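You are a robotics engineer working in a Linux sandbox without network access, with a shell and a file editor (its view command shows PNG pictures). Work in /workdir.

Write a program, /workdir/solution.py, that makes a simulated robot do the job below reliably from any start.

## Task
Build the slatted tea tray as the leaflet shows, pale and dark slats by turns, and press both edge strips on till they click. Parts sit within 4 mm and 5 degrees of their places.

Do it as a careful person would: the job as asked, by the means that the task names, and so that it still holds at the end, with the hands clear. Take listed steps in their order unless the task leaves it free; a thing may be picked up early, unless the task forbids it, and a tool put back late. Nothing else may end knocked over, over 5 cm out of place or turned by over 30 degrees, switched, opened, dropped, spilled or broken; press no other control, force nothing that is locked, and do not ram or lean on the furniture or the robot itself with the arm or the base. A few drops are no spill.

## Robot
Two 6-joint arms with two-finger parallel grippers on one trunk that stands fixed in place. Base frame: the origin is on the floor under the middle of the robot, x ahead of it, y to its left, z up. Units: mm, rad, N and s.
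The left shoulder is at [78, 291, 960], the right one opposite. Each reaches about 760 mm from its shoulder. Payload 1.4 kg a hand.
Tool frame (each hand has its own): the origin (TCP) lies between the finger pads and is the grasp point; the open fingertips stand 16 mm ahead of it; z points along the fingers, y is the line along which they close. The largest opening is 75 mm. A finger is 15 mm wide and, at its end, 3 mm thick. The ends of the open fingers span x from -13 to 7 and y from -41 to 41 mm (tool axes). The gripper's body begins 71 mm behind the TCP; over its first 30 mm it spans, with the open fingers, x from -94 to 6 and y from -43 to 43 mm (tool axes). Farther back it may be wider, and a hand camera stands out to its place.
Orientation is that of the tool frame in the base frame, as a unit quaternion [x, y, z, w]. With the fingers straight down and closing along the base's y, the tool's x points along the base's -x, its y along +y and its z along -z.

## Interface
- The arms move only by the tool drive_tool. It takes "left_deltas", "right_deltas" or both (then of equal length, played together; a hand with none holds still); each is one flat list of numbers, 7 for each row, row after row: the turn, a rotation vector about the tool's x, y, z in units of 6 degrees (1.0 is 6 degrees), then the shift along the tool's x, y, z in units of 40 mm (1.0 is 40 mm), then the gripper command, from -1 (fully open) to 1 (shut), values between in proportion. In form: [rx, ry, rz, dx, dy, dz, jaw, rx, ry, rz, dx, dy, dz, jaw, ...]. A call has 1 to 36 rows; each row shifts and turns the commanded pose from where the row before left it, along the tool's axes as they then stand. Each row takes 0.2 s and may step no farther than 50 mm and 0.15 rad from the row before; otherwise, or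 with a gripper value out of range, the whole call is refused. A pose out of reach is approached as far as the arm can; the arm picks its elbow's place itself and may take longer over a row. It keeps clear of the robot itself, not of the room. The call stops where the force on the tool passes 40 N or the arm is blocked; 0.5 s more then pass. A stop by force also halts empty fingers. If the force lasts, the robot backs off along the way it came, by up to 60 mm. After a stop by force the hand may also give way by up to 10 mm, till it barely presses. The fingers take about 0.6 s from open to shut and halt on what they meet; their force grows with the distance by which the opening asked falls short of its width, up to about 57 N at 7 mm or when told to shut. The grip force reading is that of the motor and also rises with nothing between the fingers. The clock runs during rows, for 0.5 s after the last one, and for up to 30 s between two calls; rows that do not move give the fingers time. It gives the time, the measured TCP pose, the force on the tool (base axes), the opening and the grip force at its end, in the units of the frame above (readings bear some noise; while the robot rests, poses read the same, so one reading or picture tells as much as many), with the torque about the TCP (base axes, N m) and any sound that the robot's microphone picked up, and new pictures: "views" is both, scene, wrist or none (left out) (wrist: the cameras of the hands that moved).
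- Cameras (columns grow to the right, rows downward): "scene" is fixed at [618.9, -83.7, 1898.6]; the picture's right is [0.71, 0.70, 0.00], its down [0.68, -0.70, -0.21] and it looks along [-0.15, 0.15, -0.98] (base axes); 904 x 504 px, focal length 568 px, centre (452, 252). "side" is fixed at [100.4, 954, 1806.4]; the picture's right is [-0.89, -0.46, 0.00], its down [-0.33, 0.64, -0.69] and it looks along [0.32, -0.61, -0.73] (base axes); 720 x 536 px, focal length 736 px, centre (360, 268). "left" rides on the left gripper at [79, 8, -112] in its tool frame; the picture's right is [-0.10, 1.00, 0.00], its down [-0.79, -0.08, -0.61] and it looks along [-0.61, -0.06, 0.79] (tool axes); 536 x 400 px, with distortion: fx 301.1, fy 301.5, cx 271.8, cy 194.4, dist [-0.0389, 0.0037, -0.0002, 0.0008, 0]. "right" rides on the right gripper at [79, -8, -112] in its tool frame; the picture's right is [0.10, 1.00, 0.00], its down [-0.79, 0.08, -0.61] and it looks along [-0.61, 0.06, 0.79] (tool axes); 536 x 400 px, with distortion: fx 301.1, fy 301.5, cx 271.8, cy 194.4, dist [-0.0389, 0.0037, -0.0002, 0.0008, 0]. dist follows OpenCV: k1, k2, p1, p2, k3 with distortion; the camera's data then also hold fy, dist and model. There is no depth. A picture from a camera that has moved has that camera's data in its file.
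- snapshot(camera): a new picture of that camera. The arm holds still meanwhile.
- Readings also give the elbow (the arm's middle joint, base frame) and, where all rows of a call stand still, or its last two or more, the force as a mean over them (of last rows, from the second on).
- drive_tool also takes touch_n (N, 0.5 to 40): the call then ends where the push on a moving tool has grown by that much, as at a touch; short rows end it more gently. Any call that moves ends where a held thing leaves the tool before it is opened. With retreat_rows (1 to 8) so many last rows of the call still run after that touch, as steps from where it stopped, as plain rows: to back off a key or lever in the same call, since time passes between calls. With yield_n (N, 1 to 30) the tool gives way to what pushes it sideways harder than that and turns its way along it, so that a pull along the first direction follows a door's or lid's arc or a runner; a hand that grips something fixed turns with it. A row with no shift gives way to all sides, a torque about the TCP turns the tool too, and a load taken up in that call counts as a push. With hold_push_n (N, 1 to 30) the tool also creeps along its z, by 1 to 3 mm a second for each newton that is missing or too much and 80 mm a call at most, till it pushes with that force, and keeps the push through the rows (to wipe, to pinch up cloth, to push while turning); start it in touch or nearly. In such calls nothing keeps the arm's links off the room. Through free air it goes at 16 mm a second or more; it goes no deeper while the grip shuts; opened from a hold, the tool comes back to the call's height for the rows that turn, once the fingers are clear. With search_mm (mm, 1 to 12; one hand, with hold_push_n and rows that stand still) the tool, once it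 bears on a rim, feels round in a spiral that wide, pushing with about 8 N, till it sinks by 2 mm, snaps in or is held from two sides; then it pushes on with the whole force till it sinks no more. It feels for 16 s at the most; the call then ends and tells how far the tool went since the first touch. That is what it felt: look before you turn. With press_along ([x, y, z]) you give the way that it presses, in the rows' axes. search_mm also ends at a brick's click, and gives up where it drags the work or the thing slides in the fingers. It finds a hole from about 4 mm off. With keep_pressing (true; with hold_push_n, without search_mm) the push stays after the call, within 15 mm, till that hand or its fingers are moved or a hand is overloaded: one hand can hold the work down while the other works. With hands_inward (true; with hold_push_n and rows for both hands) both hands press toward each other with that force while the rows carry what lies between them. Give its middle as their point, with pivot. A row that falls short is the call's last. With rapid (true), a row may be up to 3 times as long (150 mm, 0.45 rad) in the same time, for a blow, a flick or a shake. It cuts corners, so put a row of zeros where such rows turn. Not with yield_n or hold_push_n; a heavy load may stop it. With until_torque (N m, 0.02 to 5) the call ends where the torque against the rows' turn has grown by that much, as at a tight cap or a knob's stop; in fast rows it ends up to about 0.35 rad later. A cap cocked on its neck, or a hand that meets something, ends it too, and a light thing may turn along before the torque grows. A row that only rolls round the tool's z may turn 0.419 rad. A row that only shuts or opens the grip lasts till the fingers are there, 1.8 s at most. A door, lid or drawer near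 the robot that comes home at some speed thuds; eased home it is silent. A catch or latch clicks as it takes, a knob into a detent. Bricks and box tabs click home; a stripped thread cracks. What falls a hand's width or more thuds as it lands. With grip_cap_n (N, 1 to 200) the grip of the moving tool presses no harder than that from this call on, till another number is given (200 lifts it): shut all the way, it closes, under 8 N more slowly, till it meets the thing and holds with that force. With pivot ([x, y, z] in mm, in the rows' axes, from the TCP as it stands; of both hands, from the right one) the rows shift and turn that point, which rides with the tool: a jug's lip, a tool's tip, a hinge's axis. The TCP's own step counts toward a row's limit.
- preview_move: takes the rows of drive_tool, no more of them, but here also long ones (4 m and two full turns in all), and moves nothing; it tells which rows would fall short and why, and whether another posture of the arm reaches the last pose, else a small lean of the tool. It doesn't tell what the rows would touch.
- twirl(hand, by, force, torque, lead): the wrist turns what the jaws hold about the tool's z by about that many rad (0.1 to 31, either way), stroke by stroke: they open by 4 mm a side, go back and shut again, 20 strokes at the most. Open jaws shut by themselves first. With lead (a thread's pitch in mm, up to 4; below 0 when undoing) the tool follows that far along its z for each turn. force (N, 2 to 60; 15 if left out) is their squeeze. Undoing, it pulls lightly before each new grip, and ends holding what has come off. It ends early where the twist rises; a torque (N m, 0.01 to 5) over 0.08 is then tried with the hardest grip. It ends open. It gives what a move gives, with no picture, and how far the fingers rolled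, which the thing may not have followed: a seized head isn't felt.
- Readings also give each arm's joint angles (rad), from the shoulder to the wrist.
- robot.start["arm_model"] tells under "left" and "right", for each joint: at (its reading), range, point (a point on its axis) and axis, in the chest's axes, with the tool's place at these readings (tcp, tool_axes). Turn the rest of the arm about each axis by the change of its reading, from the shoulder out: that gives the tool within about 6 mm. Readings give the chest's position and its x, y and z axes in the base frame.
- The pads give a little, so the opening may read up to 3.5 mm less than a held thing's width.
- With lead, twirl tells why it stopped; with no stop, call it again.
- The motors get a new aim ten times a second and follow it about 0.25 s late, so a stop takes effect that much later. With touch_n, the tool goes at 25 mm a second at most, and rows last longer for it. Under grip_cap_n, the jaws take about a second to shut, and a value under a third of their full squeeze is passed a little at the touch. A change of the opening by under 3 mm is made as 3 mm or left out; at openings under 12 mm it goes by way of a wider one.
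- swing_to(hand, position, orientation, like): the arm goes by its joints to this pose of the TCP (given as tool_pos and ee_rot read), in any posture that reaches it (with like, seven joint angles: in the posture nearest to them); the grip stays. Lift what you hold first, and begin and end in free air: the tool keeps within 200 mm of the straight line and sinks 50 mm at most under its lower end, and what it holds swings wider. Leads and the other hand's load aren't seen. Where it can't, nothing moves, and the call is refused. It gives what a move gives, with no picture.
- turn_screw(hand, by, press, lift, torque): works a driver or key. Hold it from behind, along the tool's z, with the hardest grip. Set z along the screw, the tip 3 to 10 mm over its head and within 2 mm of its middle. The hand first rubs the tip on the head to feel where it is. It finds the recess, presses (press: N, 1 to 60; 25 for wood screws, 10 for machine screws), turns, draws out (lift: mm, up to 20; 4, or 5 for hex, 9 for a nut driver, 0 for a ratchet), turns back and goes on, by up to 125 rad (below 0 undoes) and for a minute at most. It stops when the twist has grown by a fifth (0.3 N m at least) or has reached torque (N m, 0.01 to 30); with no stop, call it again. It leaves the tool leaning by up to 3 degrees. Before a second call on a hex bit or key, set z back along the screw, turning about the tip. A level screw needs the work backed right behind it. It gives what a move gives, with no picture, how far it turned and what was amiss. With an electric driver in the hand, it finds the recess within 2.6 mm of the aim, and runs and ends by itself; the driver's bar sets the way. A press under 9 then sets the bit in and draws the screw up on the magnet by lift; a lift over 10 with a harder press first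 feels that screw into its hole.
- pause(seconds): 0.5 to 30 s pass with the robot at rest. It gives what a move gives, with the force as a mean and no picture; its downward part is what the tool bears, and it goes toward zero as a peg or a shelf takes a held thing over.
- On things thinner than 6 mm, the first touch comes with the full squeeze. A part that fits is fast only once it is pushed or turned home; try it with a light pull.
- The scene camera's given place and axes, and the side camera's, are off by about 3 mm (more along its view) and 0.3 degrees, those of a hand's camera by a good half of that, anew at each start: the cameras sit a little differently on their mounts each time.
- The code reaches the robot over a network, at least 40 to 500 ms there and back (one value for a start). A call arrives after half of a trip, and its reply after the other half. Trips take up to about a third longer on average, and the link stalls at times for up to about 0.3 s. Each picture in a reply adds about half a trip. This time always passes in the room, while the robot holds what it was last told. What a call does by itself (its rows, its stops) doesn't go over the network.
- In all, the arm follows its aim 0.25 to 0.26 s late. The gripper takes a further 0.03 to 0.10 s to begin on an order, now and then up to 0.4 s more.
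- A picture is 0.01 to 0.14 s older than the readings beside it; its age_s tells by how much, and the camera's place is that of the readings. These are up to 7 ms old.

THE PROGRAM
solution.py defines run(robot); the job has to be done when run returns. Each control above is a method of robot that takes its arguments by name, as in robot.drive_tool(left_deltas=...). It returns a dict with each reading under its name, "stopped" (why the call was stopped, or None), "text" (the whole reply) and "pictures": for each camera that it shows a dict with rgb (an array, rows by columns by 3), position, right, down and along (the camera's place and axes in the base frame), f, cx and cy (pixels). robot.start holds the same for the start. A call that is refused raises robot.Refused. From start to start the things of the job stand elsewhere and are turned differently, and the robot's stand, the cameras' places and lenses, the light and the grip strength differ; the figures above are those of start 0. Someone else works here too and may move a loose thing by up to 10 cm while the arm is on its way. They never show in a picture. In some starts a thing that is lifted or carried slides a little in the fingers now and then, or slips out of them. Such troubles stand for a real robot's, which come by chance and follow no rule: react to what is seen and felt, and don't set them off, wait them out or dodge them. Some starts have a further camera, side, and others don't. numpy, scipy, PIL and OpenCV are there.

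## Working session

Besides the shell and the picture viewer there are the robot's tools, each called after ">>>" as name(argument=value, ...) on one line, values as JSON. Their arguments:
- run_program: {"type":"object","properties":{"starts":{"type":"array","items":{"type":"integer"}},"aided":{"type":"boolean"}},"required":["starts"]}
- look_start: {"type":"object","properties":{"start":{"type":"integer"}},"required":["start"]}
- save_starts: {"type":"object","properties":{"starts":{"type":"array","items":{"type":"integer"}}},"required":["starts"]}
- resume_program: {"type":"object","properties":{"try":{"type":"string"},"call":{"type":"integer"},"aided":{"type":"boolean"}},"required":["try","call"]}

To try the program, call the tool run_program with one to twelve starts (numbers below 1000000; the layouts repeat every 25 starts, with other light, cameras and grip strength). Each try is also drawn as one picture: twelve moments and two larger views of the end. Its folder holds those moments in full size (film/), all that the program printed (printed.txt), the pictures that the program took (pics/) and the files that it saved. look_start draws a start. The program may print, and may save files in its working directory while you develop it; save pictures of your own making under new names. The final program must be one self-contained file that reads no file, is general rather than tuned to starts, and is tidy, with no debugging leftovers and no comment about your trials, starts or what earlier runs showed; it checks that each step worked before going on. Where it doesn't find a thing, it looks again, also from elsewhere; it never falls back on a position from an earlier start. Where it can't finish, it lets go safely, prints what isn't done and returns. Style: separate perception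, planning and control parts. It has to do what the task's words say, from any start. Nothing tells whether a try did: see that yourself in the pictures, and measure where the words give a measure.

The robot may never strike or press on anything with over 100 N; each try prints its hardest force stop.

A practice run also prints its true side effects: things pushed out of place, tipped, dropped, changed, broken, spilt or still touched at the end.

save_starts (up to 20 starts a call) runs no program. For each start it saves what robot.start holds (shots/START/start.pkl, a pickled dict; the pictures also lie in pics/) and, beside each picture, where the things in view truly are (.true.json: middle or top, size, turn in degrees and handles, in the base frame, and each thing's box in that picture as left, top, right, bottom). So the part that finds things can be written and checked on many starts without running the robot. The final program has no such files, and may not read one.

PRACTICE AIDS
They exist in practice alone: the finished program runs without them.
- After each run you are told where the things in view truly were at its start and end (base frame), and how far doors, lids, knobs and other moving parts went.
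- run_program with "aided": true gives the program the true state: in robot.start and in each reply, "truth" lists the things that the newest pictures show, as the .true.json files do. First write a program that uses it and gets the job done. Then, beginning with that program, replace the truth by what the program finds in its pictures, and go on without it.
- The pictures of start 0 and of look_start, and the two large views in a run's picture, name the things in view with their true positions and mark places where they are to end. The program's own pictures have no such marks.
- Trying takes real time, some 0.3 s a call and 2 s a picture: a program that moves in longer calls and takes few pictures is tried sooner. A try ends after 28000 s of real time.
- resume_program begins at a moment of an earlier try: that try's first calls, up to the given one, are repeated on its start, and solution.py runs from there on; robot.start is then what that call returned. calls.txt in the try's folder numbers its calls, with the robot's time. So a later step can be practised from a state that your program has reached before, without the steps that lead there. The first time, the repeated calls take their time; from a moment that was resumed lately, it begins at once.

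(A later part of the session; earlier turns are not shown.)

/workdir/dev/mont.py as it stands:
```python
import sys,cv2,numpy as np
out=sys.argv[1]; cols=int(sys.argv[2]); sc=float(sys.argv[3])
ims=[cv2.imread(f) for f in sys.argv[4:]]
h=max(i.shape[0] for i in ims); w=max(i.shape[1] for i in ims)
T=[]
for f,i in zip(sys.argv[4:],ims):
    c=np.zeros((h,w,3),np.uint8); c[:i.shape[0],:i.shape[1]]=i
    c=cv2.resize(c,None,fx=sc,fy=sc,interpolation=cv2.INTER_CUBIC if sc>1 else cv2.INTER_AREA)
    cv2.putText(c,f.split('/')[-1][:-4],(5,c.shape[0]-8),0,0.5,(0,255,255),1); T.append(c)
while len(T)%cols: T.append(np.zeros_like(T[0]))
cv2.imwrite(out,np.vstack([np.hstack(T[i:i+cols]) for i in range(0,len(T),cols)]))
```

View /workdir/a.png

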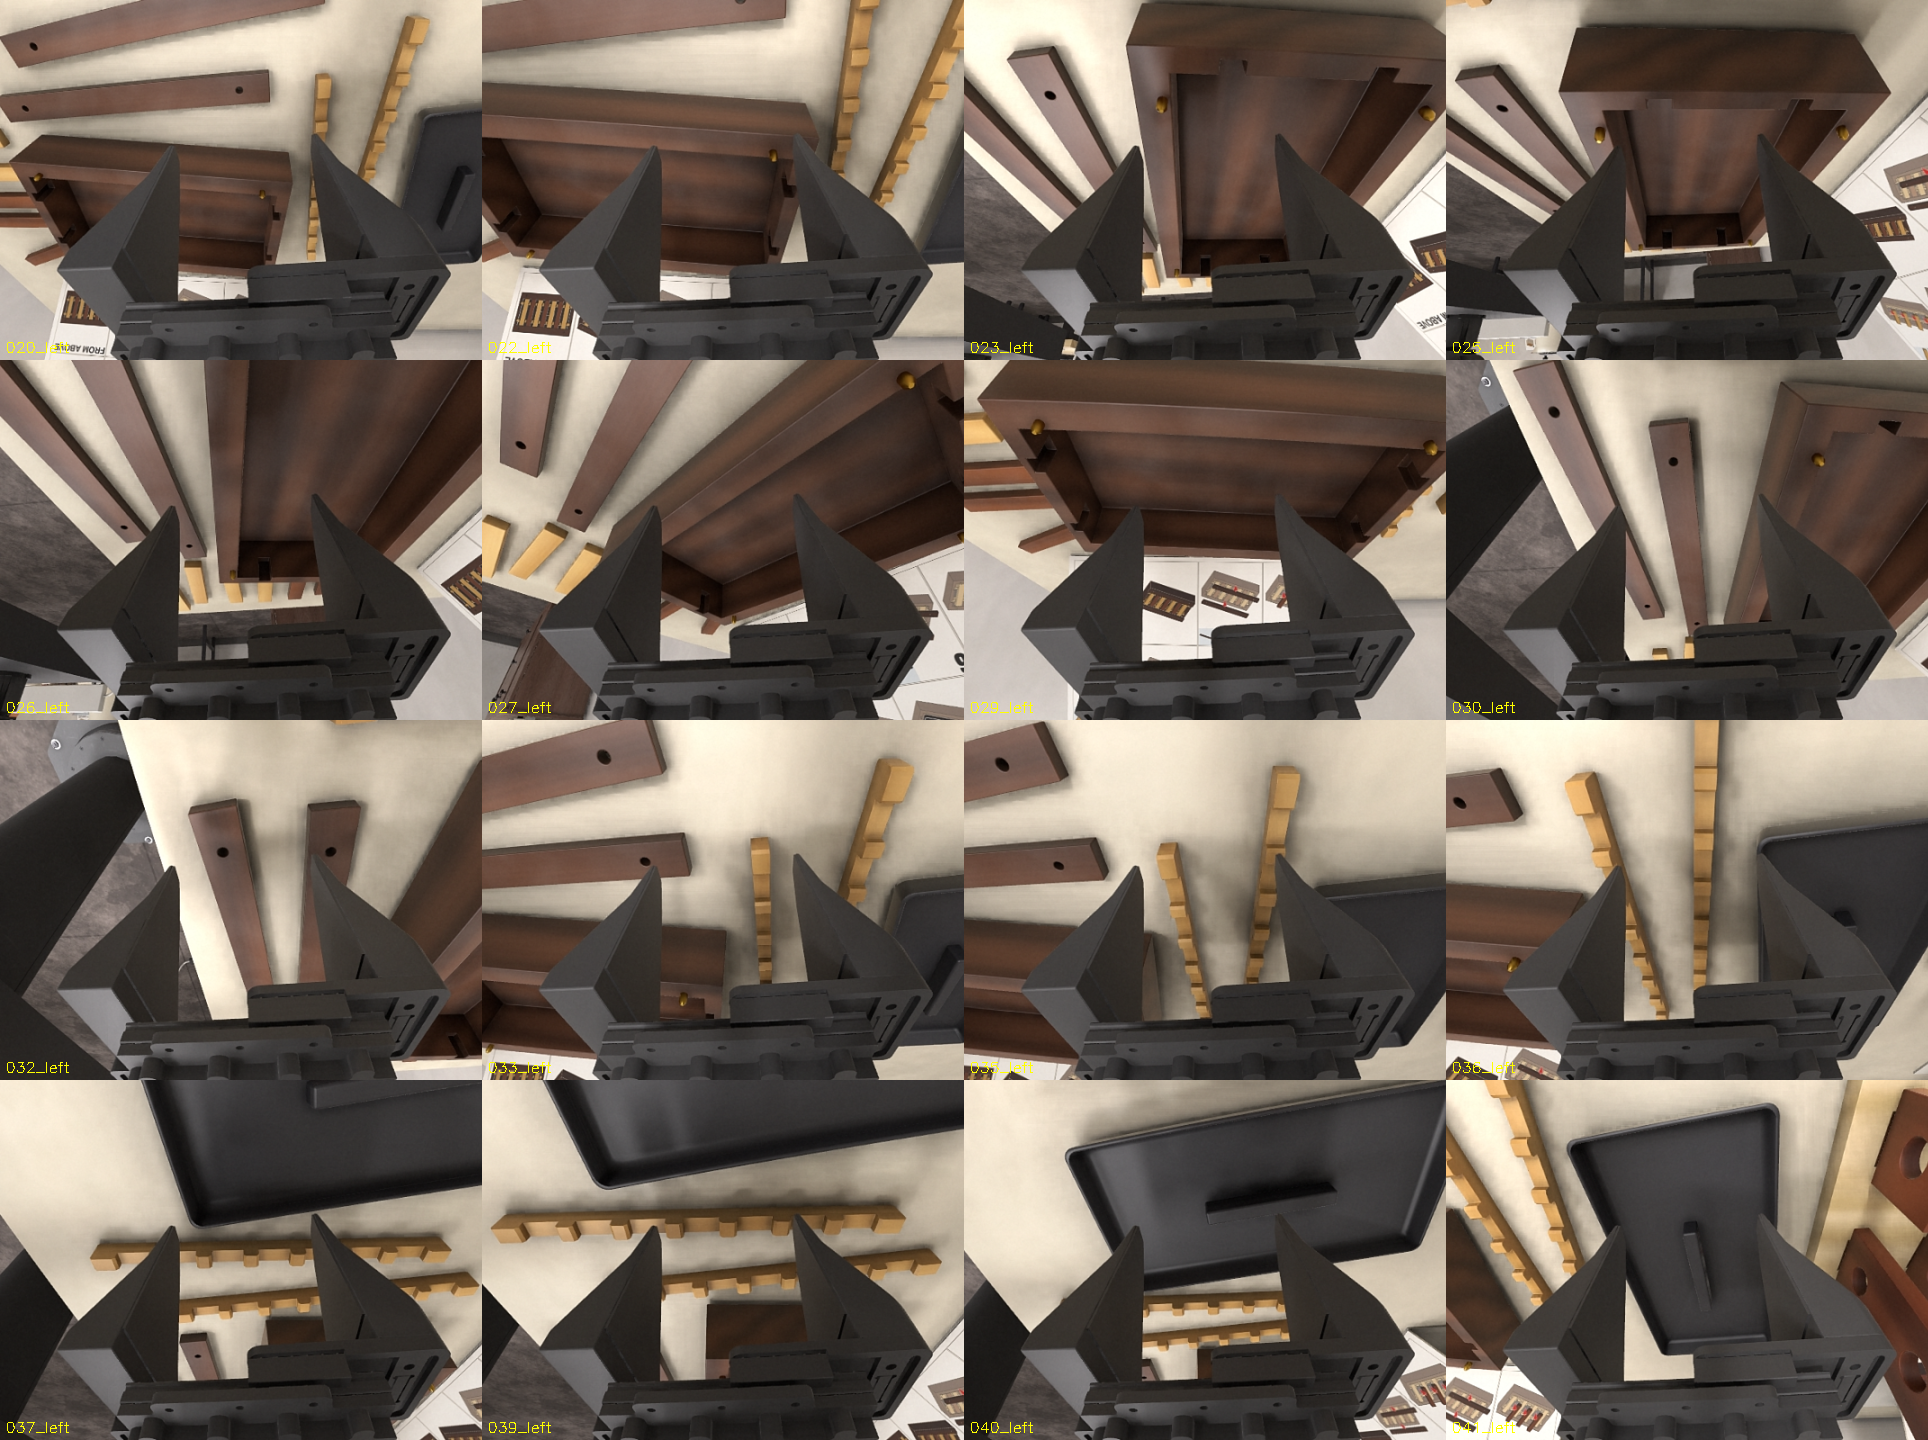

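```bash
cd /workdir; P=runs/004_start12/pics; python3 dev/mont.py a.png 3 1.2 $P/045_left.png $P/048_left.png $P/049_left.png $P/051_left.png $P/052_left.png $P/053_left.png $P/058_right.png $P/063_right.png $P/005_right.png
```

```text
(no output)
```

View /workdir/a.png

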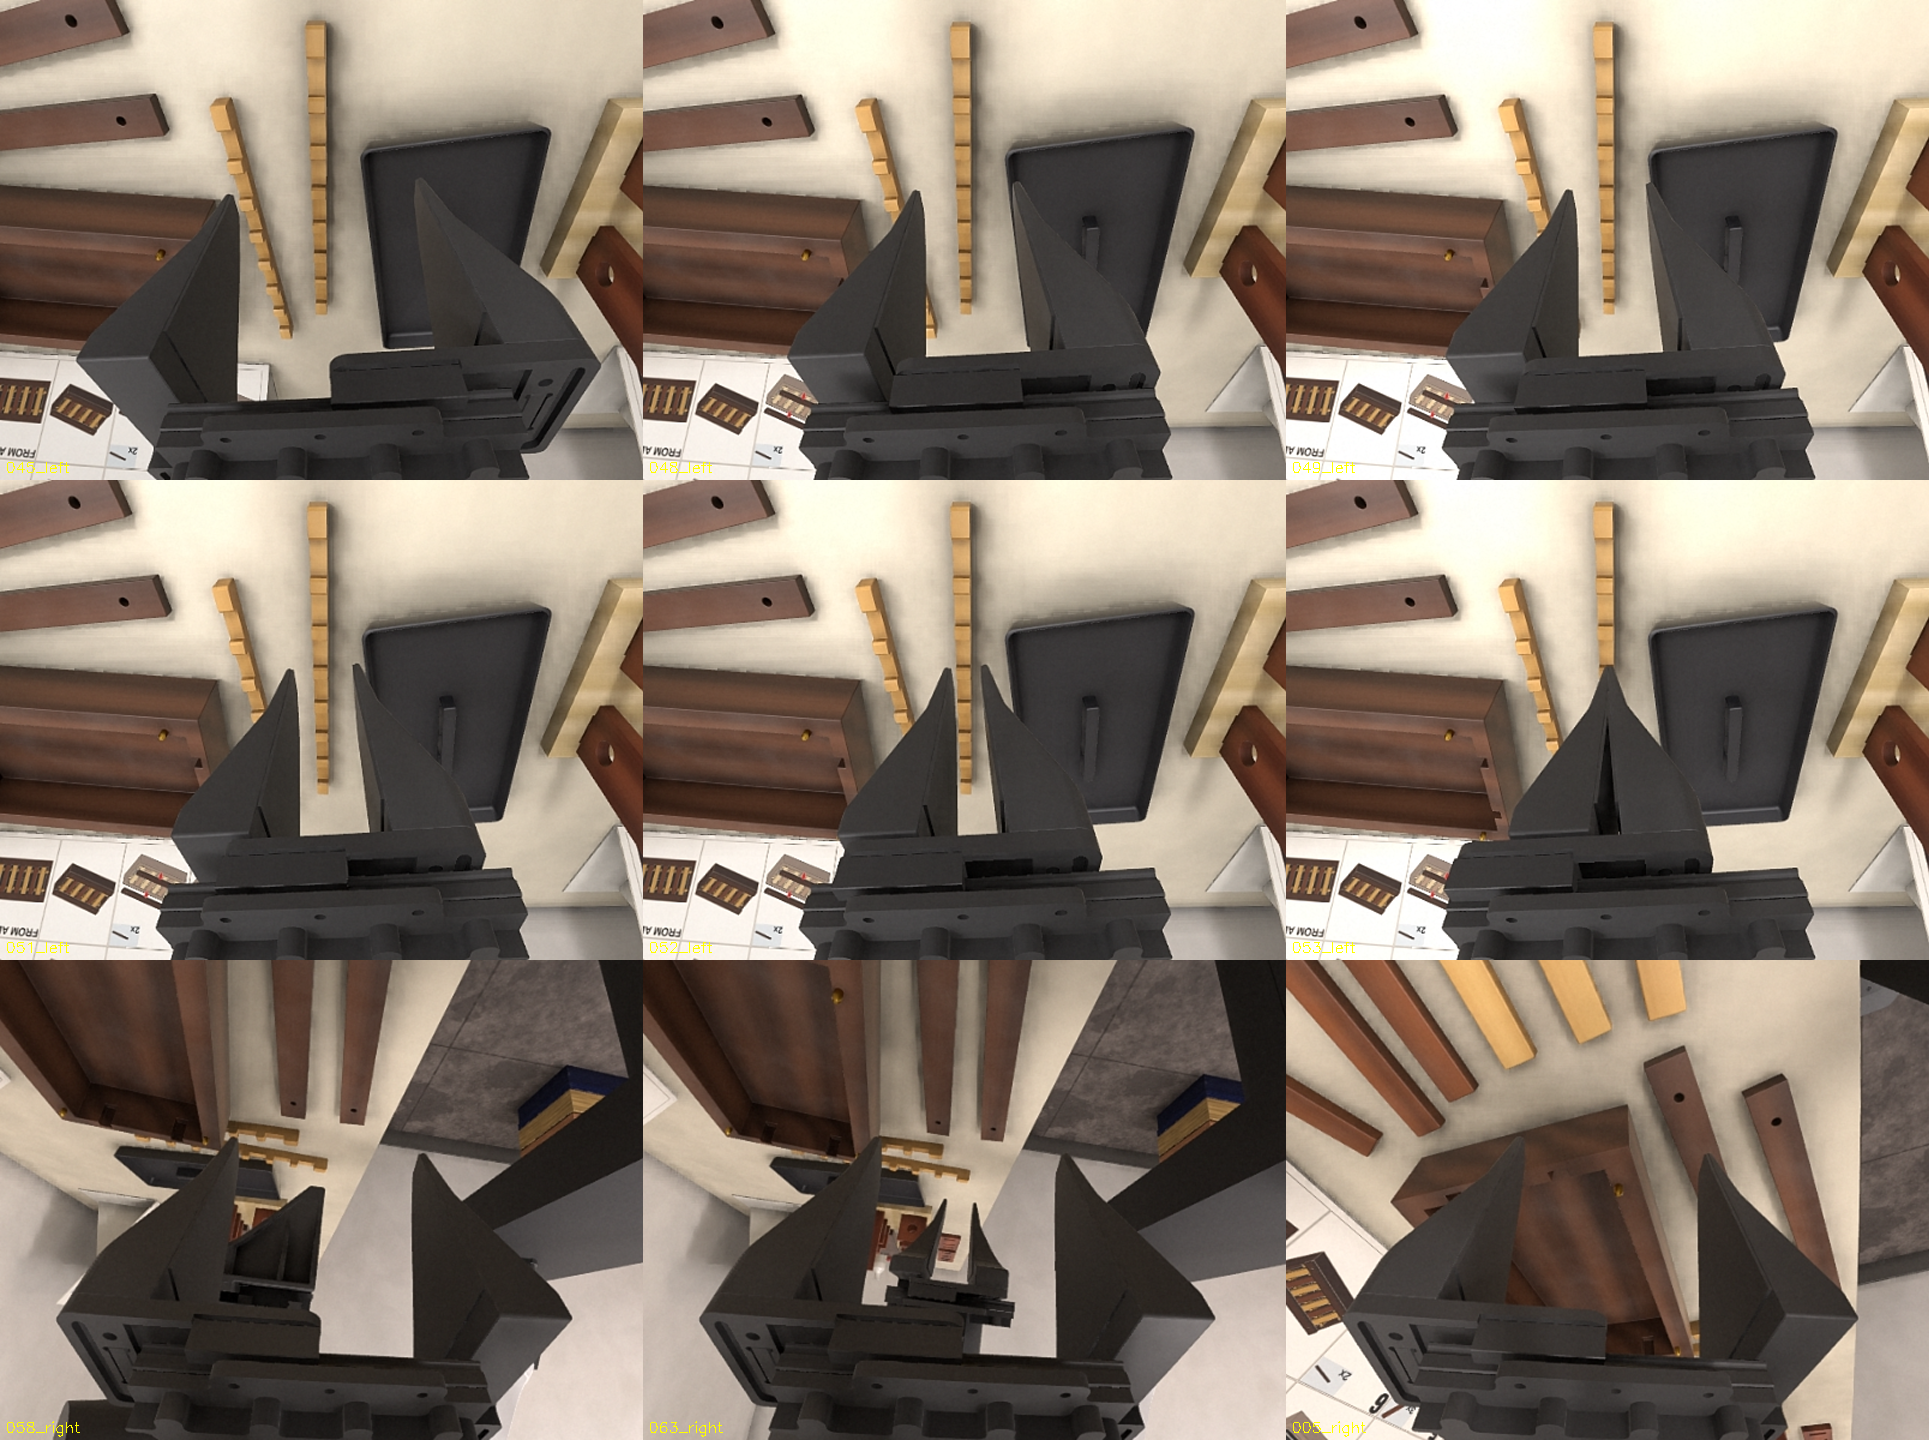

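```bash
cd /workdir; cat > dev/crop.py <<'EOF'
import sys,cv2,numpy as np
# out cols size  then file:x:y:half[:gamma]
out=sys.argv[1]; cols=int(sys.argv[2]); S=int(sys.argv[3]); T=[]
for a in sys.argv[4:]:
    p=a.split(':'); im=cv2.imread(p[0]); x,y,h=map(int,p[1:4]); g=float(p[4]) if len(p)>4 else 1
    im=cv2.copyMakeBorder(im,200,200,200,200,0)
    c=im[y-h+200:y+h+200,x-h+200:x+h+200]; c=cv2.resize(c,(S,S),interpolation=cv2.INTER_CUBIC)
    c=(255*(c/255.)**g).astype(np.uint8)
    cv2.putText(c,'%s %d,%d +-%d'%(p[0].split('/')[-1][:-4],x,y,h),(5,S-8),0,0.5,(0,255,255),1); T.append(c)
while len(T)%cols: T.append(np.zeros_like(T[0]))
cv2.imwrite(out,np.vstack([np.hstack(T[i:i+cols]) for i in range(0,len(T),cols)]))
EOF
P=runs/004_start12/pics; python3 dev/crop.py a.png 3 600 $P/058_right.png:230:240:60:0.55 $P/063_right.png:258:245:60:0.55 $P/029_left.png:85:100:50:0.7 $P/039_left.png:70:160:60 $P/023_left.png:480:100:55:0.7 $P/026_left.png:280:225:40:0.6
```

```text
(no output)
```

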